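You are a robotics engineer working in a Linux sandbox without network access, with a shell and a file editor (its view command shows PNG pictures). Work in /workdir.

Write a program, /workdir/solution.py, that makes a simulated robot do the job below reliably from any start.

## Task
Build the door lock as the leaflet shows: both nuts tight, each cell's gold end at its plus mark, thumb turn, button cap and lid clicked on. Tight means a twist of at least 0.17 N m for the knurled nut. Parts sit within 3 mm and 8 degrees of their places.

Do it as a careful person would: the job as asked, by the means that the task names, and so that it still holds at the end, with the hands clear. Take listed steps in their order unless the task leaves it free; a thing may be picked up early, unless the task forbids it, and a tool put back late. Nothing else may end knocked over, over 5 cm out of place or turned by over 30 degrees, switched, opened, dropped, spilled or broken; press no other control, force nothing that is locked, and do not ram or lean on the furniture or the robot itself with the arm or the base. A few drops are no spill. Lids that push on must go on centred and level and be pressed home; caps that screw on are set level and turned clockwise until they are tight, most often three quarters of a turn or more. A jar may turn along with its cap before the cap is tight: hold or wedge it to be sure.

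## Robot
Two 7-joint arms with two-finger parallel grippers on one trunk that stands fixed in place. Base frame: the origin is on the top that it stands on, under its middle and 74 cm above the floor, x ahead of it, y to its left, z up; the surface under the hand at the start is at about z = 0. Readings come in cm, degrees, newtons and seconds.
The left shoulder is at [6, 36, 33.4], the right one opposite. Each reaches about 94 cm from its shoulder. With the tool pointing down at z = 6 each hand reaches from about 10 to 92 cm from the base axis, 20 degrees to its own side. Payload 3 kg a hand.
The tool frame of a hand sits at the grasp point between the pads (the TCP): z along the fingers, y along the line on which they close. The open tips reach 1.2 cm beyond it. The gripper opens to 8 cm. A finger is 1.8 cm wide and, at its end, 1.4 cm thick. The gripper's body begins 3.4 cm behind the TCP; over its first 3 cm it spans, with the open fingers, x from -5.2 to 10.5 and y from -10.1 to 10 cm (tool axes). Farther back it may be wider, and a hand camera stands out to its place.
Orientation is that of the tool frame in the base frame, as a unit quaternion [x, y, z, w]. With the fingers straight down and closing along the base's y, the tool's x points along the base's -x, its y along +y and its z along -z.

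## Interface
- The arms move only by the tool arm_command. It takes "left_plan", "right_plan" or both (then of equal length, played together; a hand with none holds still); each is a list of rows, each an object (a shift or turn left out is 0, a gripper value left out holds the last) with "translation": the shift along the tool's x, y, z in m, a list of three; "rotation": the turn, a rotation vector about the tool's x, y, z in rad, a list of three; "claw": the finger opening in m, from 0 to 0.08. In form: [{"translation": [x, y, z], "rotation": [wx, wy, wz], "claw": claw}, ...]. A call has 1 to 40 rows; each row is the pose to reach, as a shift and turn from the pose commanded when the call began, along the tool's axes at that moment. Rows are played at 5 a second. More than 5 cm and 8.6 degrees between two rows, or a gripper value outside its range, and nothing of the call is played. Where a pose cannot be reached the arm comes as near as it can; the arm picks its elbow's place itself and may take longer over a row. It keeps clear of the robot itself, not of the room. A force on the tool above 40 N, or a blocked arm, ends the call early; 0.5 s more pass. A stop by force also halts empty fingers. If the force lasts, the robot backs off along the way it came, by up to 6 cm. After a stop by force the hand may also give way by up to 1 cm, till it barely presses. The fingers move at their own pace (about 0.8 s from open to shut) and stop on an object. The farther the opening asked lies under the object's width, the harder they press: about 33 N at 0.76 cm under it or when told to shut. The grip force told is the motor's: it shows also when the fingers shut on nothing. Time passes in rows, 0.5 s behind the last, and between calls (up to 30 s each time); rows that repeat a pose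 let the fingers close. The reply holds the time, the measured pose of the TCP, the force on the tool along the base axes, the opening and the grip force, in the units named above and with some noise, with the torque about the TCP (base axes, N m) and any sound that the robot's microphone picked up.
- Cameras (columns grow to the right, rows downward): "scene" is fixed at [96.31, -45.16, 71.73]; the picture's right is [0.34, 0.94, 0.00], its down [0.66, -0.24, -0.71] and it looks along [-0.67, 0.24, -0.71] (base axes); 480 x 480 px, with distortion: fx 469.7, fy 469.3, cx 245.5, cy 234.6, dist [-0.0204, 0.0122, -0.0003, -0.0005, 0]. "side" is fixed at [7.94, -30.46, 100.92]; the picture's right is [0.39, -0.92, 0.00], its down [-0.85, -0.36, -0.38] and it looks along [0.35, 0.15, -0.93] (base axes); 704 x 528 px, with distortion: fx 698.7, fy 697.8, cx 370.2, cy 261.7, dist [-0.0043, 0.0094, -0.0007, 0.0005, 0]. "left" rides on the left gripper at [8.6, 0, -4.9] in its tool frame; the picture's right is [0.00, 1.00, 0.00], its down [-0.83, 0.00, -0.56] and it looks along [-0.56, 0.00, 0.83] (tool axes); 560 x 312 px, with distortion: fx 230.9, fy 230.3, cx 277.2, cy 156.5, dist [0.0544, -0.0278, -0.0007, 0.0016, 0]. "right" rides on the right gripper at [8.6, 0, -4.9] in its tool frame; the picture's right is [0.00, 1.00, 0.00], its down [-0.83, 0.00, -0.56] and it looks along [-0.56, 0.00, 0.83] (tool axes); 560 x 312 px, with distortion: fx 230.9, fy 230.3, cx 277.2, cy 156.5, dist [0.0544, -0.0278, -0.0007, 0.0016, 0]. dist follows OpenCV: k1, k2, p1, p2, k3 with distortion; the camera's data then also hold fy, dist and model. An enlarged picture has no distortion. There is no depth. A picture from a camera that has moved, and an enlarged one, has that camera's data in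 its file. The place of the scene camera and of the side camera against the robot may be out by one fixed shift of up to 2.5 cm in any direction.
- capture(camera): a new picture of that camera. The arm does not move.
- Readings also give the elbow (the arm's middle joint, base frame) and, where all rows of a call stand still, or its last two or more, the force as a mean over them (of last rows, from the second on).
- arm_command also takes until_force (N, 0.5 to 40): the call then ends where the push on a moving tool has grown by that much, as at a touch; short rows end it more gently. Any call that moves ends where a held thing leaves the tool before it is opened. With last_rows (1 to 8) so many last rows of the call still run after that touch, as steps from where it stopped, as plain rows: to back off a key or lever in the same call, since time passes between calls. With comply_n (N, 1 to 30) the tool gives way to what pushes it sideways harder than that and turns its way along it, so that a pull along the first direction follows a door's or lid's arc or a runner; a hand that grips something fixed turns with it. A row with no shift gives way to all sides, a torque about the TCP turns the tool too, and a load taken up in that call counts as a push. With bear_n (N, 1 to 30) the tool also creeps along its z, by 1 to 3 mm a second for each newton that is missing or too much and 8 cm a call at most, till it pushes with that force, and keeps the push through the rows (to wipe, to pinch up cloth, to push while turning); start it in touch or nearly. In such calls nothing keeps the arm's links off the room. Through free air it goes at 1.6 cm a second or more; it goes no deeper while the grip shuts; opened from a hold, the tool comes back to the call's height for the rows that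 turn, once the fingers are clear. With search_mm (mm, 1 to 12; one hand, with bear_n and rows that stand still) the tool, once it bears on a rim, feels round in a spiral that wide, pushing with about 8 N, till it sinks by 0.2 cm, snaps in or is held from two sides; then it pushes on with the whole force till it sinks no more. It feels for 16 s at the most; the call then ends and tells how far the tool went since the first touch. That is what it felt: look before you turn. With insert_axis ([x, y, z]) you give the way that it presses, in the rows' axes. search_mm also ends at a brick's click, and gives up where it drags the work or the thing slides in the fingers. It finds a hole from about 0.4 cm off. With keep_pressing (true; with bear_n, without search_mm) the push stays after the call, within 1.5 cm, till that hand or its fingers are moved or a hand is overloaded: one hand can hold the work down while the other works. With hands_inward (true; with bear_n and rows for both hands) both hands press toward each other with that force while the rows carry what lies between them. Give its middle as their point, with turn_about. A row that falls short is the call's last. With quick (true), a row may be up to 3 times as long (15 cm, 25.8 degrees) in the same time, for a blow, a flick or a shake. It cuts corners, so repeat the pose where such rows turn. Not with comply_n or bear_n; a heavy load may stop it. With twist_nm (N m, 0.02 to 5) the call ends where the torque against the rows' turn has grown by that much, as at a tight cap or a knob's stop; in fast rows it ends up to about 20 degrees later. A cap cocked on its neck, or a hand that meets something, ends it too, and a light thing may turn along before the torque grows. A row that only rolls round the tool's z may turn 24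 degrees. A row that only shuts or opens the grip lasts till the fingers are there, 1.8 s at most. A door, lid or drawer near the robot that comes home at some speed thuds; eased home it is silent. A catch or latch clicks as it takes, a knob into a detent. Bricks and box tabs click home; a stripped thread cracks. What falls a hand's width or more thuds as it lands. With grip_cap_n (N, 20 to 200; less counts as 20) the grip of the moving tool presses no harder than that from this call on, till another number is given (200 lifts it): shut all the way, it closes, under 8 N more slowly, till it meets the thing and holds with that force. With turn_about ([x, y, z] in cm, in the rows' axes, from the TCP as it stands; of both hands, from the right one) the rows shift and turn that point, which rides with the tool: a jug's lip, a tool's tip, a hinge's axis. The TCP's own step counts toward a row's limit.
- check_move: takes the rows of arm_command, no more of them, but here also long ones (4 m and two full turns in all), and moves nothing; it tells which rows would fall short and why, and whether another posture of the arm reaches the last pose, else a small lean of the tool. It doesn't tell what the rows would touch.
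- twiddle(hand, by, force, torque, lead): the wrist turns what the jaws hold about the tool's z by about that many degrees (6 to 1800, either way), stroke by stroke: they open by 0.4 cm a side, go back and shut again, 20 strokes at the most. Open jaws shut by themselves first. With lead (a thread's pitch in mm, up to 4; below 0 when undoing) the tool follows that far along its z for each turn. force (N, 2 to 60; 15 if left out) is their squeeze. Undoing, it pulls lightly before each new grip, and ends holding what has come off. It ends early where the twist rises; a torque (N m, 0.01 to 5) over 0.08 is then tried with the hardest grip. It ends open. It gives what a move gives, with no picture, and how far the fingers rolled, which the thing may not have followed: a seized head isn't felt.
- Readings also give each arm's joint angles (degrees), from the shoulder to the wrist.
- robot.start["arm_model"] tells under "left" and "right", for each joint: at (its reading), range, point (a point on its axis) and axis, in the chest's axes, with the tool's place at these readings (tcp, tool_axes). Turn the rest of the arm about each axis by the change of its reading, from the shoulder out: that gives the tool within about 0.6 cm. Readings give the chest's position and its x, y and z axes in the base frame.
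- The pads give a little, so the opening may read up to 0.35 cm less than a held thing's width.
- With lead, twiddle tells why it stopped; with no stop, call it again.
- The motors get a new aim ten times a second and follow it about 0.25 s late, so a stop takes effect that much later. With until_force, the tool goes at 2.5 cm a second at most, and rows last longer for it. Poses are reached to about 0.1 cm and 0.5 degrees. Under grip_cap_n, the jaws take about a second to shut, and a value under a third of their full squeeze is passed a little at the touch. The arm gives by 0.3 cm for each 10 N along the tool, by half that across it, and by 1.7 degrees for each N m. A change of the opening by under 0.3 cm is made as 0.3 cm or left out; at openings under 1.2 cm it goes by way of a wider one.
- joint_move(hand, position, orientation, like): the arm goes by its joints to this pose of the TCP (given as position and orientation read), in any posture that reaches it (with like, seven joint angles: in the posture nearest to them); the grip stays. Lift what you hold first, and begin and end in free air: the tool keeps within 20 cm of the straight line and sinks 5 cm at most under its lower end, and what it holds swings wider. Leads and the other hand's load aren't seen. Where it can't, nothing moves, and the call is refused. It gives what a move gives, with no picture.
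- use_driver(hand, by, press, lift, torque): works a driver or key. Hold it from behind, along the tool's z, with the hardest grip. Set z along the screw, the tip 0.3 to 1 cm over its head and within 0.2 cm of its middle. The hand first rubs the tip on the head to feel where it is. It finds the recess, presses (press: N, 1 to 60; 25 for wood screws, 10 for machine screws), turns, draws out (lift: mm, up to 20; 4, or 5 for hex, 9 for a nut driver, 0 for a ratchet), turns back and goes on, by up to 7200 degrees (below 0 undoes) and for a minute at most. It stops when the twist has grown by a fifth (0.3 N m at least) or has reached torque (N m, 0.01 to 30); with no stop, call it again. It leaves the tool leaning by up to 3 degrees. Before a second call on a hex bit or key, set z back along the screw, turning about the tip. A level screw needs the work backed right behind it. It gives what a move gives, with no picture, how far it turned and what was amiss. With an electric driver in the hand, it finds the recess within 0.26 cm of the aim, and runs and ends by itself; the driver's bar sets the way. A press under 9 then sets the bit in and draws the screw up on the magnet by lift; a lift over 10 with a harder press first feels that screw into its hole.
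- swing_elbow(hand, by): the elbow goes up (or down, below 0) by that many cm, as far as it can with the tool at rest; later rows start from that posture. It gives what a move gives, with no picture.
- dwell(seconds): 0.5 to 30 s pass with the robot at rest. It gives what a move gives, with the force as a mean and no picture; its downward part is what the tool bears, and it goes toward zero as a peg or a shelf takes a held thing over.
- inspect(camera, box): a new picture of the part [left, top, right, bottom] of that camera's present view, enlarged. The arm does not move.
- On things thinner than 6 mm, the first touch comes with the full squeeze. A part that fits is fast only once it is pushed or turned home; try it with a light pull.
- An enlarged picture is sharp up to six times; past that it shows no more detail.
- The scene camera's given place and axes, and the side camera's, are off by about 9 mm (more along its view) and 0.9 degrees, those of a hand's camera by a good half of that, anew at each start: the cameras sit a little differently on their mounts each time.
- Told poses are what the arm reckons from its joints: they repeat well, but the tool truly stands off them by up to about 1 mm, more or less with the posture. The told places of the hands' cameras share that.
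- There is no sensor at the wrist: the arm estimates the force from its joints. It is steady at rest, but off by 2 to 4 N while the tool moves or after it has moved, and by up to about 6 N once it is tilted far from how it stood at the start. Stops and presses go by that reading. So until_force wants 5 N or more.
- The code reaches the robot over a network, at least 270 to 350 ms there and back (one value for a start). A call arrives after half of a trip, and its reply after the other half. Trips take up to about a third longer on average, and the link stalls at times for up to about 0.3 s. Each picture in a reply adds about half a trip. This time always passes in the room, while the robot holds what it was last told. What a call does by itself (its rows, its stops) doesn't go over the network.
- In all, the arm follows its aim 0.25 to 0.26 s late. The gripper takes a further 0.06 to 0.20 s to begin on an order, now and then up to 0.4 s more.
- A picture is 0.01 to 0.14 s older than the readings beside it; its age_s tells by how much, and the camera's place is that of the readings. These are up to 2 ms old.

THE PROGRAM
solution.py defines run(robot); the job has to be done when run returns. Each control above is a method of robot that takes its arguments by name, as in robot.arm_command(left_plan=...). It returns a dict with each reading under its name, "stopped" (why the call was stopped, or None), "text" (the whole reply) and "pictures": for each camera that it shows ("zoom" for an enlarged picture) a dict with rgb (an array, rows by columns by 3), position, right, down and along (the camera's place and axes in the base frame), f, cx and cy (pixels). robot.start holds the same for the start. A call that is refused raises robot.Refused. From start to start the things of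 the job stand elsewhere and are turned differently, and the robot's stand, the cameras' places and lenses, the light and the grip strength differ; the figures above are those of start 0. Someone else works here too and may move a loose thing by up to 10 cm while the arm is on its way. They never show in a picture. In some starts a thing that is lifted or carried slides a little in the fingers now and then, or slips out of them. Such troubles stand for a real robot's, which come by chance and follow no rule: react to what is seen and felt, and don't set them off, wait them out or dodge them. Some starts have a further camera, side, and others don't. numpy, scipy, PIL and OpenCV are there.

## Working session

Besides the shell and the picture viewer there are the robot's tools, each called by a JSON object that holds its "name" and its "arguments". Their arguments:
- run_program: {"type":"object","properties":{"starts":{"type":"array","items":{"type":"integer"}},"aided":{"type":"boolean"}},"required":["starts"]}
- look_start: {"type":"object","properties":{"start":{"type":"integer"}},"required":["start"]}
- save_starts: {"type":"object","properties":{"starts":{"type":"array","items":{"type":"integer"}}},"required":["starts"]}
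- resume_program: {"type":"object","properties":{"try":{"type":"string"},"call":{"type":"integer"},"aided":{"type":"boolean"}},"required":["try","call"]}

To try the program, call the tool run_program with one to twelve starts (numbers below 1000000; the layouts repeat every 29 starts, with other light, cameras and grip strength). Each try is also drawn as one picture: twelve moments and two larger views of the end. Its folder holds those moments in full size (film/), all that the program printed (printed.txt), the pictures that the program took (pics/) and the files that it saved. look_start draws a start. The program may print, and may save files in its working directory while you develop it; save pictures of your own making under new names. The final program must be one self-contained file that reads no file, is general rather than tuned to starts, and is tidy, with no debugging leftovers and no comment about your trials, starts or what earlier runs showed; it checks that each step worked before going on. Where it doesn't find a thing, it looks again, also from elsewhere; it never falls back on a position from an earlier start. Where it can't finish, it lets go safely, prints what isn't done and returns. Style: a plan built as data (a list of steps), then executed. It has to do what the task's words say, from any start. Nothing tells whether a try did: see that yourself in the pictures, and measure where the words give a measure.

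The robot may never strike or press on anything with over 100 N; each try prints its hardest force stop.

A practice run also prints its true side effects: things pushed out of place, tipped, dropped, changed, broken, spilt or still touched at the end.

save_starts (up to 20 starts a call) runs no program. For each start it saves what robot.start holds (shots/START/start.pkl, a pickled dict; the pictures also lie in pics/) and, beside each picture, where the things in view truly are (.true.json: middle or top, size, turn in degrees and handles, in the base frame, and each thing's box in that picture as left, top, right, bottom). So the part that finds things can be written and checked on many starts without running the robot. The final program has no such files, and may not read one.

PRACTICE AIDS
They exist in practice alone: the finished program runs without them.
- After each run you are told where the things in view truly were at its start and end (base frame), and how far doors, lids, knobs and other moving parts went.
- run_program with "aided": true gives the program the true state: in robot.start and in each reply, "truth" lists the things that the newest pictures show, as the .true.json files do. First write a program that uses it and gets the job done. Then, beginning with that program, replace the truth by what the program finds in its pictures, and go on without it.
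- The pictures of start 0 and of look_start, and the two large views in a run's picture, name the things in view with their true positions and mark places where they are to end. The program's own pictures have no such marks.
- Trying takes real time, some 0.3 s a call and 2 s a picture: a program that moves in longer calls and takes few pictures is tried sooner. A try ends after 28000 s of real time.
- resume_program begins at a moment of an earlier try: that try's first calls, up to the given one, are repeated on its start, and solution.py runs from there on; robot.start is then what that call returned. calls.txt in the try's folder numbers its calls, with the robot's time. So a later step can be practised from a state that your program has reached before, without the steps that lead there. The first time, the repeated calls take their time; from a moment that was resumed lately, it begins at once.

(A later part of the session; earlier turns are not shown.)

```bash
cd /workdir && sed -n '1,/^class Link/p' src/c_motion.py
```

```text
# ---------------------------------------------------------------- moving clear of things

class Trouble(Exception):
    """A step did not work; the program may try it again."""


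class Impasse(Exception):
    """The job cannot be brought any further."""


class Refusal(Trouble):
    """The robot would not do a call."""


class Snag(Trouble):
    """Something is in a hand's way."""


class Shortfall(Snag):
    """An arm cannot go as far as it was sent."""


# What may end one try at a step: trouble with the work, or a view or posture that the numerics cannot handle.
SETBACKS = (Trouble, ArithmeticError, LookupError, ValueError, RuntimeError, cv2.error)
SELF_PAIRS = np.array([(i, j) for i, j in itertools.combinations(range(len(SPHERES)), 2)
                       if SPHERE_LINK[j] - SPHERE_LINK[i] >= 4
                       or SPHERE_LINK[i] == 4 and SPHERE_LINK[j] == 6 and SPHERES[i, 2] < -5])
GENTLE = 0.6
JOINT_WEIGHT = np.array([1, 1, 1, 1, 0.6, 0.6, 0.35])
FOLDS = ((-44, 140), (-30, 125), (-35, 105), (-20, 85), (-25, 75))


def folded(way, shoulder, elbow):
    """An arm drawn in toward its own foot, with the tool pointing down."""
    return np.array([way, shoulder, 0, elbow, 0, 180 - shoulder - elbow, 0.0])


class Room:
    """What the links must keep clear of: the robot itself, the table, walls and tall things.

    The robot stops short of itself unasked, so where there is no other way that margin may be cut by `daring`.
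    """

    def __init__(self):
        self.walls = np.zeros((0, 4))
        self.tall, self.daring = [], 0.0
        self.posture, self.parked = {}, {}
        self.refused = {hand: [] for hand in HANDS}
        self.random = np.random.default_rng(0)

    def furnish(self, base, stand):
        """Sets the walls behind and beside the work, and a place for each arm to wait that is far from the work."""
        feet = apply(inv(base), list(SHOULDER.values()))[:, 0]
        back = apply(inv(base), stand.points.mean(0))[1] + 4
        self.walls = np.array([(0, -1, 0, back), (1, 0, 0, max(64, 14 - feet.min())),
                               (-1, 0, 0, max(64, 14 + feet.max()))]) @ inv(base)
        self.tall = [stand]
        places = [*itertools.product(range(-40, 41, 16), range(-20, 21, 10)), *itertools.product((-9, 0, 9), (-4, 4))]
        tools = [base @ tool_at((x, y, 5), yaw) for x, y in places for yaw in range(0, 360, 90)]
        self.parked = {}
        self.parked = {hand: self.waiting_posture(hand, base, tools) for hand in HANDS}

    def waiting_posture(self, hand, base, tools):
        """The folded posture that is least in the way of the other arm at these tool poses, and easy to swing to."""
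        theirs = np.vstack([self.choices(OTHER[hand], T)[0][:1] for T in tools])
        if not len(theirs):
            raise Trouble('the work is out of reach')
        centres = sphere_centres(OTHER[hand], theirs).reshape(-1, 3)
        toward = np.degrees(np.arctan2(*(base[:3, 3] - SHOULDER[hand])[1::-1]))

        def cost(q):
            gaps = cdist(centres, sphere_centres(hand, q[None])[0]).reshape(len(theirs), -1).min(1)
            cramped = max(0, 3 - self.clearance(hand, np.linspace(np.r_[toward, q[1:]], q, 16), {}).min())
            overhead = max(0, 55 - norm((tool_pose(hand, q) - base)[:2, 3]))
            return abs(q[0] - toward) / 30 - q[3] / 25 + 8 * np.clip(26 - gaps, 0, 14).mean() + 3 * cramped + overhead / 6

        return min((folded(way, *bend) for way in range(-150, 151, 15) for bend in FOLDS), key=cost)

    def clearance(self, hand, q, others, load=0.0):
        """The least gap of each posture, with the other arm as in `others` and a ball of radius `load` in hand."""
        centres, radii, links = sphere_centres(hand, q), SPHERES[:, 3], SPHERE_LINK
        i, j = SELF_PAIRS.T
        own = [norm(centres[:, i] - centres[:, j]) - radii[i] - radii[j] - np.where(links[i] < 2, OWN_MARGIN, -0.5)]
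        gaps = [centres[..., 2] - radii + np.where(links < 6, -4.5, 2)]
        for shoulder in SHOULDER.values():
            outer = centres[:, links >= 2]
            beyond = np.stack([norm((outer - shoulder)[..., :2]), outer[..., 2]], -1) - FOOT_ZONE
            own.append(norm(beyond.clip(0)) + beyond.max(-1).clip(None, 0) - radii[links >= 2])
        if load:
            centres = np.concatenate([centres, tool_points(hand, q)[:, None]], 1)
            radii, links = np.r_[radii, load], np.r_[links, 6]
        fixed = STAND_SPHERES
        if OTHER[hand] in others:
            other = sphere_centres(OTHER[hand], others[OTHER[hand]][None])[0]
            fixed = np.vstack([fixed, np.c_[other, SPHERES[:, 3] + OWN_MARGIN]])
        outer = links >= 2
        apart = cdist(centres[:, outer].reshape(-1, 3), fixed[:, :3]) - fixed[:, 3]
        own.append(apart.min(1).reshape(len(q), -1) - radii[outer])
        gaps += [centres[:, outer] @ wall[:3] + wall[3] - radii[outer] for wall in self.walls]
        gaps += [(centres @ s.planes[:, :3].T + s.planes[:, 3]).max(-1) - radii for s in self.tall]
        return np.minimum(np.hstack(own).min(1) + self.daring, np.hstack(gaps).min(1))

    def hides(self, eye, points, hand=None):
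        """Which points the robot hides from an eye, not counting the hand that carries the eye."""
        balls = np.vstack([STAND_SPHERES] + [np.c_[sphere_centres(h, self.posture[h][None])[0], SPHERES[:, 3]]
                                             [(SPHERE_LINK < 6) | (h != hand)] for h in HANDS])
        rays, centres = points - eye, balls[:, :3] - eye
        share = (rays @ centres.T / norm(rays)[:, None] ** 2).clip(0, 1)
        return (norm(share[..., None] * rays[:, None] - centres) < balls[:, 3]).any(1)

    def strain(self, hand, q):
        """How awkward each posture is, or how like one that the robot refused; infinite where it is not free."""
        spare, gap = limit_room(hand, q), self.clearance(hand, q, self.parked)
        cost = ((q[:, 2] / 50) ** 2 + (q[:, 4] / 60) ** 2 + 25 / spare.clip(1) + 6 / gap.clip(0.5, 8)
                + (np.minimum(q[:, 3] - 60, 0) / 15) ** 2
                + sum(8 * np.exp(-(norm((q - refused)[:, :6]) / 40) ** 2) for refused in self.refused[hand]))
        return np.where((spare > 7) & (gap > 0.7), cost, np.inf)

    def choices(self, hand, T):
        """Free postures for a tool pose with their costs, the most comfortable first."""
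        q = postures(hand, T)
        q = q[(limit_room(hand, q) > 13) & (np.abs(q[:, 2]) < 100) & (np.abs(q[:, 4]) < 120) & (q[:, 3] > 35)]
        cost = self.strain(hand, q) if len(q) else np.zeros(0)
        order = np.argsort(cost)[:np.isfinite(cost).sum()]
        return q[order], cost[order]

    def route(self, hand, start, goal, load):
        """Postures through which straight joint moves lead to the goal, well above the work."""
        ends = np.array([start, goal])
        at_ends = self.clearance(hand, ends, self.posture, load) - 0.3
        floor = min(CLEAR_HEIGHT + 2, tool_points(hand, ends)[:, 2].min()) - 1.5

        def free(a, b):
            q = np.linspace(a, b, 2 + int(np.abs(JOINT_WEIGHT * (b - a)).max() / 2))
            level = link_frames(hand, q)[0][:, 6, 2, 2].max() < -0.2
            need = (at_ends + (cdist(q * JOINT_WEIGHT, ends * JOINT_WEIGHT) - 15).clip(0) / 15).min(1).clip(None, 2.5)
            return (level and tool_points(hand, q)[:, 2].min() > floor
                    and np.all(self.clearance(hand, q, self.posture, load) > need))

        if free(start, goal):
            return [goal]
        trees = [[[start]], [[goal]]]
        for attempt in range(2500):
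            aim = self.random.normal(start + self.random.random() * (goal - start), (15 + attempt / 25) * JOINT_WEIGHT)
            aim = aim.clip(LIMITS[hand][:, 0] + 14, LIMITS[hand][:, 1] - 14)
            grown = []
            for tree in trees:
                path = min(tree, key=lambda p: norm(JOINT_WEIGHT * (p[-1] - aim)))
                for share in (1.0, 0.3):
                    step = path[-1] + share * (aim - path[-1])
                    if free(path[-1], step):
                        tree.append(path + [step])
                        grown += [tree[-1]] * (share == 1)
                        break
            if len(grown) == 2:
                path, short = grown[0] + grown[1][-2::-1], [start]
                while len(path) > 1:
                    path = path[next((k for k in range(len(path) - 1, 1, -1) if free(path[0], path[k])), 1):]
                    short.append(path[0])
                return short[1:]
        raise Trouble(f'no free way for the {hand} arm')

    def lowered(self, hand, q, height, load):
        """A posture like this one with the tool down at a height, if that is free."""
        T = tool_pose(hand, q)
        way = follow(hand, q, shift(z=min(0, height - T[2, 3])) @ T)
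        free = (limit_room(hand, way) > 13) & (self.clearance(hand, way, self.posture, load) > 2.5)
        return way[max(0, [*free, False].index(False) - 1)]


class Arm:
    """One arm with its hand and camera.

    `load` is how far what it holds stands out from the grasp point, and `overhead` the posture that it last travelled to.
    """

    def __init__(self, name, link, room):
        self.name, self.link, self.room = name, link, room
        self.lens = Picture(link.robot.start['pictures'][name])
        self.mount = np.eye(4)
        self.load = 0.0
        self.aim, self.overhead = self.at, self.q

    def reading(self, key):
        return np.array(self.link.readings[f'{self.name}_{key}'], float)

    @property
    def at(self):
        T = pose(self.reading('position'))
        T[:3, :3] = Rotation.from_quat(self.reading('orientation')).as_matrix()
        return T

    @property
    def q(self):
        return self.reading('joint angles') * SENSE[self.name]

    @property
    def width(self):
        return float(self.reading('gripper_width'))

    def can_reach(self, goal):
        return self.room.strain(self.name, follow(self.name, self.q, goal)[1:]).max() < np.inf

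    def play(self, rows, **options):
        return self.link.call('arm_command', **{f'{self.name}_plan': rows}, **options)

    def path(self, poses, **options):
        """Goes through poses, one a row. With until_force or twist_nm it tells whether it was stopped."""
        moves = [untwist(inv(self.aim) @ T) for T in poses]
        stopped = self.play([{'translation': (move[:3] / 100).tolist(), 'rotation': np.radians(move[3:]).tolist()}
                             for move in moves], **options)['stopped']
        astray = norm(untwist(inv(poses[-1]) @ self.at) / [1, 1, 1, 5, 5, 5]) > 0.7
        self.aim = self.at if stopped or astray else poses[-1]
        if astray and not stopped:
            self.room.refused[self.name].append(self.q)
            raise Shortfall(f'the {self.name} hand did not get where it was sent')
        if stopped and not options:
            raise Trouble(f'the {self.name} hand was stopped')
        return bool(stopped)

    def line(self, goal, pace=GENTLE, **options):
        """Goes straight, `pace` cm a row."""
        move = untwist(inv(self.aim) @ goal)
        count = int(np.clip(np.ceil(max(norm(move[:3]) / pace, norm(move[3:]) / 7)), 1, 40))
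        return self.path([between(self.aim, goal, k / count) for k in range(1, count + 1)], **options)

    def roll(self, angle):
        """Turns the hand quickly about its own axis."""
        count = int(abs(angle) / 23) + 1
        self.path([self.aim @ turn(z=angle * k / count) for k in range(1, count + 1)])

    def grip(self, opening, most_n=200):
        if self.play([{'claw': float(np.clip(opening, 0, 8)) / 100}], grip_cap_n=most_n)['stopped']:
            self.aim = self.at
        return self.width

    def release(self, opening):
        """Opens the fingers, and wider for as long as they still clamp something."""
        for wider in opening + np.array([0, 0.4, 0.8]):
            if self.grip(wider) < wider - 0.15 or self.reading('grip_force') < 8:
                break

    def travel(self, goal):
        """Goes by the joints to a posture on a way that is clear, and level if the hand holds something.

        The robot finds its own way past a piece that it refuses.
        """
        corners, pieces = [self.q, *self.room.route(self.name, self.q, goal, self.load or EMPTY_HAND)], []
        for start, end in zip(corners, corners[1:]):
            way = tool_points(self.name, np.linspace(start, end, 9))
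            bow = norm(way - np.linspace(way[0], way[-1], 9)).max()
            count = 1 + int(max(np.sqrt(bow / (1.5 if self.load else 5)), np.abs(JOINT_WEIGHT * (end - start)).max() / 70))
            pieces.extend(np.linspace(start, end, count + 1)[1:])
        height = tool_points(self.name, np.array([self.q, goal]))[:, 2].max()
        for q in pieces[:-1]:
            with suppress(Refusal):
                self.swing(self.room.lowered(self.name, q, height, self.load) if self.load else q)
        try:
            self.swing(goal)
        except Refusal:
            self.room.refused[self.name].append(goal)
            raise
        self.overhead = goal

    def swing(self, q):
        T = tool_pose(self.name, q)
        stopped = self.link.call('joint_move', hand=self.name, position=T[:3, 3].tolist(),
                                 orientation=Rotation.from_matrix(T[:3, :3]).as_quat().tolist(),
                                 like=(q * SENSE[self.name]).tolist())['stopped']
        self.aim = T
        if stopped or norm((self.at - T)[:3, 3]) > 2:
            self.aim = self.at
            raise Trouble(f'the {self.name} arm was stopped on its way')

    def picture(self, box=None):
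        if box is None:
            data = self.link.call('capture', camera=self.name)['pictures'][self.name]
        else:
            data = self.link.call('inspect', camera=self.name, box=[int(round(b)) for b in box])['pictures']['zoom']
        picture = Picture(data)
        picture.tool = picture.told @ inv(MOUNT)
        picture.tool[:3, 3] = self.reading('position')
        picture.at = picture.tool @ MOUNT @ self.mount
        return picture

    def close_up(self, points, most=4.0):
        """A picture enlarged to just hold these points."""
        self.lens.at = self.at @ MOUNT @ self.mount
        size = np.array([self.lens.width, self.lens.height])
        uv = self.lens.project(points).clip(0, size)
        half = size / 2 * np.clip(np.max((np.ptp(uv, axis=0) + 16) / size), 1 / most, 1)
        middle = np.clip((uv.min(0) + uv.max(0)) / 2, half, size - half)
        return self.picture(np.r_[middle - half, middle + half])


class Link:
```

```bash
cd /workdir && ls && wc -l src/* solution.py && cmp solution.py final_v3.py && echo same
```

```text
bad0.pkl
bad1.pkl
bad2.pkl
build.py
colours.py
dev.py
disc0.pkl
disc1.pkl
e1.py
e2.py
e3.py
e4.py
ed.py
exp
fh0.pkl
fh1.pkl
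fh2.pkl
final.py
final_v1.py
final_v2.py
final_v3.py
fitparts.py
fitplate.py
fitplate2.py
fitplate3.py
grab.py
lay.py
lib.py
m9.pkl
mkresume.py
mkset.py
mkset2.py
montage.py
near.py
o1.txt
o2.txt
ortho.py
p1.py
p2.py
p3.py
p4.py
pics
plate0.pkl
plate_cam.pkl
plate_tool.pkl
plates.pkl
polar.py
probe_rows.pkl
runs
shots
show.py
showplan.sh
smoke.py
solution.py
spots.pkl
src
src_v1
src_v2
src_v3
src_v4
src_v5
src_v6
src_v7
src_v8
src_v9
start0
summ.py
t_a.py
t_align.py
t_align2.py
t_an.py
t_an2.py
t_an3.py
t_an4.py
t_an5.py
t_arm.py
t_arm2.py
t_b2.py
t_bad.py
t_base.py
t_bias.py
t_cal.py
t_cal2.py
t_col.py
t_cover.py
t_disc.py
t_disc2.py
t_disc3.py
t_epi.py
t_err.py
t_ex.py
t_fh.py
t_fing.py
t_fing2.py
t_fit.py
t_gap.py
t_hand.py
t_hist.py
t_host.py
t_host2.py
t_id.py
t_id2.py
t_leaf.py
t_leaf2.py
t_loc.py
t_met.py
t_mount.py
t_one.py
t_p4.py
t_p5.py
t_p6.py
t_p7.py
t_park.py
t_plan.py
t_plan2.py
t_plan3.py
t_plates.py
t_probe.py
t_probe2.py
t_probe3.py
t_rack.py
t_rec.py
t_ref.py
t_rel.py
t_right.py
t_scale.py
t_scale2.py
t_spot.py
t_spot2.py
t_spread.py
t_tip.py
t_why.py
t_x.py
t_y.py
trace.txt
truth.py
view
where.py
xlib.py
   232 src/a_geom.py
   137 src/b_arm.py
   317 src/c_motion.py
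   255 src/d_shapes.py
   424 src/e_vision.py
    95 src/f_bench.py
   354 src/g_carry.py
   283 src/h_look.py
    52 src/i_steps.py
   458 src/j_work.py
  2573 solution.py
  5180 total
same
```

```bash
cd /workdir && cat src/j_work.py
```

```text
# ---------------------------------------------------------------- handling the parts
# How far a pose may be off its guess, along and about the axes.

LYING = (0.4, 0.4, 0.04, 0.05, 0.05, 5)
STANDING = (0.2, 0.2, 0.15, 0.05, 0.05, 0.3)
SLIDING = (0.2, 0.2, 0.004, 0.05, 0.05, 0.3)
HELD_LEVEL = (0.5, 0.1, 0.5, 0.1, 0.1, 2)
HELD_TILTED = (0.5, 0.1, 0.5, 2, 12, 3)
SEATED = (0.3, 0.3, 0.3, 3, 3, 4)
SPIRAL = np.array([(r * np.cos(84 * r), r * np.sin(84 * r), -0.18) for r in 0.34 * np.sqrt(np.linspace(0, 1, 75))])
SOFT_GRIP_N = 24
NUT_TORQUE_NM = (0.21, 0.3)
NUT_LEAD = 0.1 / 360


class Builder(Station):
    """Carries out the steps.

    `carry` is what a hand holds now, with the hold as last seen, and `tried` the newest plan. `seated` holds for each
    step the Carry that has brought its part into the seat. `upset` tells that fitted parts may have been disturbed.
    """

    def __init__(self, robot):
        super().__init__(robot)
        self.planner = Planner(self.room, self.bench)
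        self.carry = self.tried = None
        self.seated, self.upset = {}, False

    def in_seat(self, step):
        return step in self.seated and self.seated[step].thing in self.bench.things

    def undone(self, steps):
        return [step for step in steps if not (self.in_seat(step) and self.seated[step].fast)]

    def attempt(self, step, work):
        """Clears the hands and looks for what has gone, then tries some work on a step and tells what that tells."""
        self.tried, self.room.daring = None, 0.0
        try:
            self.clear_hands()
            while self.bench.gaps:
                self.seek(self.bench.gaps.pop())
            return work()
        except SETBACKS as trouble:
            print(f'Trouble with the {step.kind.name}: {trouble}.')
            self.upset = True
            if self.tried:
                self.planner.shun(self.tried, 15 if isinstance(trouble, Snag) and not self.carry else 4)
                if self.tried.thing.strayed and not (self.carry or self.tried.thing.fitted):
                    self.doubt(self.tried.thing)
        return False

    def make_way(self, steps):
        """Moves the parts that the growing lock would shut in to a better place, while it is still low."""
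        def fetch(step, earlier):
            carry = self.plan(step, self.planner.shut_in(step, earlier), early=True)
            if carry:
                self.take(carry)
                self.set_down(sure=True)
            return not carry

        for k, step in enumerate(steps):
            any(self.attempt(step, partial(fetch, step, steps[:k])) for _ in range(5))

    def build(self, steps):
        """Works on the first step that is not done, till there is none."""
        tries = Counter()
        while left := self.undone(steps):
            tries[left[0]] += 1
            if tries[left[0]] > 40:
                raise Impasse(f'the {left[0].kind.name} could not be fitted')
            if self.attempt(left[0], partial(self.advance, left[0])):
                self.planner.failed.clear()
                self.doubted.clear()

    def advance(self, step):
        """Brings a step's part, or one that has fallen on the work, a move further; tells whether the step is done."""
        self.adopt(step)
        perched = [thing for thing in self.bench.things if thing.perched]
        if self.upset and not perched:
            return self.audit()
        if self.in_seat(step):
            self.go(self.arms[self.seated[step].hand], self.seated[step].put.above)
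            return self.finish(step)
        for _ in range(2):
            if not (perched or self.bench.loose(step.kind)):
                self.seek(self.base.xy)
            things = [thing for thing in self.bench.things if thing.perched] or self.bench.loose(step.kind)
            carry = self.plan(step, things)
            if carry:
                break
            for thing in things:
                self.bench.forget(thing)
                self.seek(self.bench.gaps.pop())
        else:
            raise Impasse(f'no hand can take the {step.kind.name}' if things else f'the {step.kind.name} is not to be found')
        self.upset |= carry.thing.perched
        if carry.push is not None:
            return self.nudge(carry)
        self.take(carry)
        if carry.direct:
            self.seated[step] = self.fit_in(step)
            return self.finish(step)
        if carry.thing.fallen:
            self.planner.shun(carry, 2)
        return self.set_down(sure=not carry.thing.fallen)

    def adopt(self, step):
        """Counts a nut that is found upright on its stud as seated, since it cannot be lifted off the thread."""
        seat = self.base.at @ step.seat
        for thing in self.bench.loose(step.kind) if step.sink else ():
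            off = inv(seat) @ thing.at @ thing.kind.rest
            if norm(off[:2, 3]) < 0.4 and off[2, 3] < step.entry and tilt_of(off) < 10:
                self.bench.things.remove(thing)
                nut, start = Thing(step.kind, seat, fitted=True), seat @ shift(z=step.stop)
                carry = self.planner.direct(step, nut, start, start, self.planner.fitting(step, start))
                self.bench.things.append(nut)
                trace('adopted', untwist(off), carry and carry.hand)
                if not carry:
                    raise Impasse('no hand can turn the nut')
                self.seated[step] = replace(carry, turned=max(step.sink - off[2, 3], 0) / NUT_LEAD)

    def plan(self, step, things, early=False):
        self.tried = self.planner.best(step, things, early)
        carry = self.tried; carry and trace('==', carry.thing.kind.name, 'direct' if carry.direct else 'nudging' if carry.push is not None else 'clearing' if carry.thing.perched else 'righting' if tilt_of(carry.put.part) > 3 else 'relay', carry.hand, carry.cost, carry.width, np.degrees(np.arccos(-carry.hold[2, 2])), self.link.readings['t'], 'daring', self.room.daring, 'early' * early)
        return self.tried

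    def audit(self):
        """Looks whether the parts that only rest in their seats are still there; one that is not is to be fitted anew."""
        def lies_open(thing):
            return not blocked(thing.middle + [0, 0, 999], thing.middle[None], self.bench.solids(thing.xy, 0, [thing, self.base]))[0]

        things = [self.seated[step].thing for step in self.seated if self.in_seat(step) and step.finish in ('', 'press')]
        misses, pictures = {thing: 0 for thing in things if lies_open(thing)}, []
        while misses and len(pictures) < 3:
            arm = self.go_look(np.mean([thing.middle for thing in misses], axis=0), (25, 30), earlier=pictures)
            arm.grip(8)
            pictures.append(arm.picture())
            for thing in [thing for thing in misses if self.shows(arm, pictures[-1], thing) > 0.6]:
                misses[thing] += 1
                if self.is_seated(arm, thing, self.base, inv(self.base.at) @ thing.at):
                    del misses[thing]
        trace('audit', len(things), len(pictures), [(t.kind.name, n) for t, n in misses.items()])
        self.upset = False
        for thing in filter(misses.get, misses):
            self.bench.things.remove(thing)
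            known = list(self.bench.things)
            self.seek(thing.xy)
            if all(norm(found.middle - thing.middle) < 0.35 for found in self.bench.things if found not in known):
                self.bench.things = [*known, thing]

    # -- taking and putting

    def come_over(self, carry):
        """Brings the hand close over a thing and makes sure how it lies; gives the tool's pose for taking it."""
        arm, thing, kind = self.arms[carry.hand], carry.thing, carry.thing.kind

        def confirm():
            if thing in self.bench.things and not thing.perched and not self.examine(arm, thing):
                self.bench.forget(thing)
            if thing not in self.bench.things or thing.kind is not kind or norm(apply(thing.at - carry.take.part, kind.points)).max() > 2:
                raise Trouble('it does not lie as it did')

        self.go(arm, carry.take.above)
        arm.grip(carry.take.opening)
        thing.at = carry.take.part
        self.notice(arm)
        confirm()
        hold = carry.hold @ shift(y=carry.side)
        tool = thing.at @ hold
        self.approach(arm, raised(tool, max(thing.points[:, 2].max() + TIP + 1, tool[2, 3] + 2.5)))
        if thing.strayed:
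            confirm()
        view = self.view(arm, arm.close_up(thing.surround(0.3)), thing)
        at, edges = fit([view], thing.kind.solids, thing.at, LYING)
        trace('near', untwist(inv(thing.at) @ at), edges, truly(self.link, kind.part, at @ kind.rest))
        if edges < 0.35:
            self.phantoms.append(thing.middle)
            self.bench.forget(thing)
            raise Trouble('it is not under the hand')
        thing.at = at
        if hand_gap(at @ hold, hand_boxes(carry.take.opening), self.bench.skin(thing.xy, 12 + kind.radius, [thing])) < -0.1:
            raise Snag('there is no room for the fingers')
        return at @ hold

    def take(self, carry):
        arm, thing = self.arms[carry.hand], carry.thing
        self.approach(arm, self.come_over(carry))
        width = arm.grip(0, SOFT_GRIP_N)
        self.carry = replace(carry, width=width)
        arm.load = max(EMPTY_HAND, norm(apply(inv(carry.hold), thing.kind.points)).max() + 1)
        trace('grip', untwist(inv(thing.at @ carry.hold) @ arm.at), width, carry.width, arm.reading('grip_force'))
        if not -0.2 - (0.4 if thing.perched else 0.14) * carry.width < width - carry.width < 0.3 + thing.perched:
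            self.let_go(arm, carry.take.opening, thing.at)
            if thing.perched:
                self.bench.forget(thing)
            raise Trouble('the fingers did not get it right')
        self.rise(arm, thing.kind.lift)

    def nudge(self, carry):
        """Shoves a thing gently with the shut fingertips; it then has to be found again."""
        arm, thing = self.arms[carry.hand], carry.thing
        self.planner.shun(carry, 10)
        arm.grip(0)
        self.go(arm, carry.take.above)
        tool = thing.at @ carry.hold
        self.approach(arm, shift(z=2) @ tool)
        arm.line(tool, 0.25, until_force=8)
        stopped = arm.line(shift(*carry.push) @ arm.aim, 0.25, until_force=10)
        trace('nudged', carry.push, (arm.at - tool)[:3, 3], stopped)
        self.bench.forget(thing)
        arm.line(shift(*-0.3 * carry.push / norm(carry.push)) @ arm.aim)

    def approach(self, arm, goal):
        if arm.line(goal, 0.5, until_force=12):
            raise Snag('the hand met something')

    def look_in_hand(self, arm):
        """Sets the hold right by a picture, since a part may lie off the middle, or slide or tip in the fingers."""
        carry, thing = self.carry, self.carry.thing
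        if abs(arm.width - carry.width) > 0.2 + 0.1 * carry.width:
            raise Trouble('it has slipped')
        thing.at = arm.at @ inv(carry.hold)
        view = self.view(arm, arm.close_up(thing.surround(0.5)), thing)
        tool, solids = view[0].tool, placed(thing.kind.solids, inv(carry.hold))

        def best_fit(spread, tips=(0,)):
            starts = (tool @ turn(y=tip) @ shift(z=slid) for tip in tips for slid in (0, 0.45))
            return max((fit([view], solids, tool, spread, 0.5, start) for start in starts), key=lambda found: found[1])

        level, tilted = best_fit(HELD_LEVEL), best_fit(HELD_TILTED)
        if max(level[1], tilted[1]) < 0.7:
            tilted = best_fit(HELD_TILTED, (0, -15, 15, -30, 30))
        seen, edges = tilted if tilted[1] > level[1] + 0.08 else level
        trace('in hand', untwist(inv(tool) @ level[0]), level[1], untwist(inv(tool) @ tilted[0]), tilted[1], arm.width)
        if edges > 0.4:
            carry.hold = carry.hold @ inv(seen) @ tool
        if edges <= 0.4 or tilt_of(inv(seen) @ tool) > 15:
            raise Trouble('it lies askew in the fingers')

    def let_go(self, arm, opening, at):
        self.carry.thing.at, self.carry, arm.load = at, None, 0.0
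        arm.release(opening)

    def set_down(self, sure):
        """Puts the held thing on the table. Unless it is sure to stay as it is put, it has to be found again."""
        arm, thing, put = self.arms[self.carry.hand], self.carry.thing, self.carry.put
        self.go(arm, put.above)
        with suppress(Trouble):
            self.look_in_hand(arm)
        goal = put.part @ self.carry.hold
        if not arm.line(shift(z=1.5) @ goal, 0.5, until_force=10):
            arm.line(shift(z=-0.1) @ goal, 0.2, until_force=8)
        trace('set down', (arm.at - goal)[:3, 3], arm.reading('force'))
        self.let_go(arm, put.opening, put.part)
        if not sure or (arm.at - goal)[2, 3] > 0.6:
            self.bench.forget(thing)
        self.rise(arm)

    def clear_hands(self):
        """Puts aside what a hand still holds, or notes that it has gone."""
        if self.carry:
            arm, thing = self.arms[self.carry.hand], self.carry.thing
            if arm.grip(0, SOFT_GRIP_N) < 0.3:
                trace('DROPPED', thing.kind.name, arm.at[:3, 3], [(T[:3, 3].round(1).tolist(), t) for T, t in true_now(self.link, thing.kind.part)])
                self.let_go(arm, 3, pose((*arm.at[:2, 3], 0)))
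                self.bench.forget(thing)
            else:
                self.rise(arm, thing.kind.lift)
                self.carry = self.planner.aside(self.carry) or replace(self.carry, put=self.carry.take)
                self.set_down(sure=False)

    def withdraw(self):
        """Sets down what a hand still holds and takes both hands away from the work."""
        for move in 2 * [self.clear_hands, *(partial(self.park, arm) for arm in self.arms.values())]:
            with suppress(*SETBACKS):
                move()

    # -- fitting

    def host(self, step):
        """What the step's part is set on, and that thing's pose in the base's frame."""
        return (self.bench.first(COVER), COVER_SEAT) if step.kind is CAP else (self.base, np.eye(4))

    def sight(self, arm, picture, host):
        """The pose at which a picture shows a host; the cover counts as a piece of the base once it is on."""
        covers = [thing for thing in self.bench.things if thing.kind is COVER and thing.fitted and thing is not host]
        view, solids = self.view(arm, picture, host, *covers), host.kind.solids + placed(COVER.solids, COVER_SEAT) * len(covers)
        for spread in (STANDING, SLIDING):
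            seen, edges = fit([view], solids, host.at, spread)
            trace('host', untwist(inv(host.at) @ seen), edges)
            if edges > 0.35 and abs((seen - host.at)[2, 3]) < 0.22:
                return seen
        return host.at

    def fit_in(self, step):
        """Brings the held part into its seat, lets it go and gives the Carry that did so."""
        carry, arm = self.carry, self.arms[self.carry.hand]
        host, home = self.host(step)
        self.go(arm, carry.put.above)
        carry.clicks = self.link.clicks
        for _ in range(2):
            place = self.line_up(arm, step, host, inv(self.base.at @ home) @ carry.put.part)
            if self.lower(arm, step, place) or self.is_caught(arm, step):
                break
        else:
            raise Trouble('it does not go into its seat')
        if step.sink:
            place[:2, 3] = (arm.at @ inv(carry.hold))[:2, 3]
            self.stroke(arm, place, carry)
        if step.spins:
            arm.line(shift(z=-1.5) @ arm.aim, 0.1, until_force=29)
            trace('pushed', (arm.at - place @ carry.hold)[:3, 3], arm.reading('force'), self.link.clicks - carry.clicks, truly(self.link, step.kind, place))
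        self.let_go(arm, carry.put.opening, shift(z=-step.stop) @ place)
        carry.thing.fitted = True
        return carry

    def is_caught(self, arm, step):
        """Lifts a part that has not gone down into its seat; tells whether a thread holds it there all the same."""
        start = arm.aim
        if step.sink and arm.line(shift(z=0.8) @ start, 0.12, until_force=12):
            trace('caught', (arm.at - start)[:3, 3], arm.reading('force'))
            arm.line(start)
            return True
        arm.line(shift(z=step.entry + 2.3) @ start)
        return False

    def line_up(self, arm, step, host, seat):
        """Holds the part near its seat, sees both in one view and brings it over the seat; tells where to let it go."""
        over = shift(z=step.entry - step.stop)
        asides = np.arange(2 * step.kind.radius - 7.6, 0, -1.5)
        hover = shift(z=2.3 if len(asides) else 1.3) @ over
        tool = hover @ host.at @ seat @ self.carry.hold
        aside = next((x for x in asides if arm.can_reach(tool @ shift(-x))), 0)
        arm.line(tool @ shift(-aside))
        self.look_in_hand(arm)
        place = self.sight(arm, arm.picture(), host) @ seat
        place = pose(place[:3, 3], yaw_of(place))
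        if aside:
            arm.line(hover @ place @ self.carry.hold)
        self.approach(arm, shift(z=0.4) @ over @ place @ self.carry.hold)
        trace('over seat', untwist(inv(arm.aim) @ arm.at), arm.reading('force'))
        return place

    def lower(self, arm, step, place):
        """Lowers the part by feel; where it catches, slides it round in a spiral. Tells whether it got down."""
        goal, level, pieces = place @ self.carry.hold, np.inf, []
        off = np.zeros(3)
        while True:
            stopped = arm.line(shift(*off[:2], -0.1) @ goal, 0.12, until_force=8)
            off = (arm.at - goal)[:3, 3]
            trace('down', stopped, off, arm.reading('force'), truly(self.link, step.kind, place))
            if arm.width < 0.3:
                raise Trouble('it has slipped')
            if off[2] < step.slack:
                arm.line(shift(*off) @ goal)
                return True
            if off[2] < level - 0.1:
                level, pieces = off[2], np.array_split(off * [level < np.inf, level < np.inf, 1] + SPIRAL, 5)
            if not pieces:
                return False
            stopped = arm.path([shift(*point) @ goal for point in pieces.pop(0)], until_force=14)
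            off = (arm.at - goal)[:3, 3]
            trace('slid', stopped, off, arm.reading('force'))

    def finish(self, step):
        """Makes a seated part fast, draws the hand back and looks at the result."""
        carry = self.seated[step]
        arm, fast = self.arms[carry.hand], True
        if step.finish == 'screw':
            fast = self.screw(arm, step, carry)
        elif step.finish:
            fast = all(self.press(arm, carry.thing, spot, carry.clicks + (step.finish == 'click')) for spot in step.spots)
        self.rise(arm)
        host, home = self.host(step)
        seat = inv(self.base.at @ home) @ shift(z=-step.stop) @ carry.put.part
        carry.thing.at = host.at @ seat
        arms = itertools.chain([arm], (self.go_look(carry.thing.at[:3, 3], (distance,)) for distance in (22, 30)))
        carry.rounds += 1
        if not fast and carry.rounds > 1 or not any(self.is_seated(looking, carry.thing, host, seat) for looking in arms):
            self.bench.forget(carry.thing)
            raise Trouble('it is not in its seat')
        if not fast:
            raise Trouble('it is not fast')
        carry.fast = True
        return True

    def press(self, arm, thing, spot, clicks):
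        """Presses a part with the shut fingertips; tells whether it went down and the clicks have been heard."""
        top = tool_at(apply(thing.at, [0, spot, thing.kind.height + TIP]), yaw_of(arm.aim @ POINTING_DOWN))
        over = shift(z=1.2) @ top
        if arm.width > 0.3:
            arm.line(raised(arm.aim, over[2, 3]))
            arm.grip(0)
        arm.line(over, 1)
        for across, force in ((0, 29), (0.4, 31), (-0.4, 31), (0, 35)):
            arm.line(top @ shift(across, 0, 1.5), 0.1, until_force=force)
            down = (arm.at - top)[2, 3] < 0.32 and self.link.clicks >= clicks
            trace('pressed', (arm.at - top)[:3, 3], arm.reading('force'), self.link.clicks - clicks, truly(self.link, thing.kind, thing.at))
            arm.line(over)
            if down:
                return True
        return False

    def stroke(self, arm, nut, carry):
        """Turns the gripped nut clockwise about its axis; tells by how much, and whether it stalled."""
        start, roll = arm.aim, carry.put.roll
        stalled = arm.path([nut @ pose((0, 0, -angle * NUT_LEAD), -angle) @ inv(nut) @ start
                            for angle in np.linspace(0, roll, 2 + int(roll / 8))[1:]],
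                           twist_nm=float(np.clip(0.009 * arm.reading('grip_force'), *NUT_TORQUE_NM)))
        turned = untwist(inv(start) @ arm.at)[5]
        carry.turned += turned
        trace('stroke', turned, stalled, (arm.at - nut)[:3, 3], arm.reading('force'), arm.reading('ft_torque'), arm.width, truly(self.link, NUT, nut))
        return turned, stalled

    def screw(self, arm, step, carry):
        """Turns the nut down stroke by stroke; tells whether it stands the twist, with fresh grips as well."""
        nut, stalls, limit = carry.thing.at, 0, carry.turned + 1.5 * step.sink / NUT_LEAD
        arm.grip(carry.put.opening)
        while carry.turned < limit:
            height = max(step.sink - carry.turned * NUT_LEAD, 0)
            start = shift(z=height) @ nut @ holding(NUT.grips[0], 0)
            arm.roll(untwist(inv(arm.aim) @ start)[5])
            arm.line(start)
            held = arm.grip(0) > NUT.grips[0].width - 0.7
            turned, stalled = self.stroke(arm, nut, carry) if held else (0, False)
            stalls = stalled * (1 + stalls * (turned < 30))
            arm.grip(carry.put.opening)
            if not held or stalls >= (2 if height < 0.07 else 5):
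                trace('screwed', carry.turned, stalls, self.link.readings['t'])
                return held
        return False

    def is_seated(self, arm, thing, host, seat):
        """Whether a close look shows a part in its seat on the host, and the right way round."""
        picture = arm.close_up(thing.surround(4))
        seen = self.sight(arm, picture, host)
        at, edges = fit([self.view(arm, picture, thing)], thing.kind.solids, seen @ seat, SEATED)
        off = untwist(inv(seen @ seat) @ at)
        colours, reversed_colours = (likeness(picture, thing.kind, at @ way) for way in EITHER_WAY)
        trace('seated', off, edges, colours, reversed_colours, truly(self.link, thing.kind, host.at @ seat))
        return edges > 0.45 and colours > max(0.35, reversed_colours - 0.15) and np.all(np.abs(off) < (0.5, 0.5, 0.6, 7, 7, 8))


def run(robot):
    builder = B[0] = Builder(robot)
    steps = leaflet_steps((1, 1, 1, 1))
    try:
        steps = leaflet_steps(builder.survey())
        builder.make_way(steps)
        builder.build(steps)
    except (Impasse, *SETBACKS) as trouble:
        print(f'Stopped: {trouble}.')
    finally:
        builder.withdraw()
    left = builder.undone(steps)
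    print('Not done: ' + ', '.join(step.kind.name for step in left) if left else 'The lock is built.')
```

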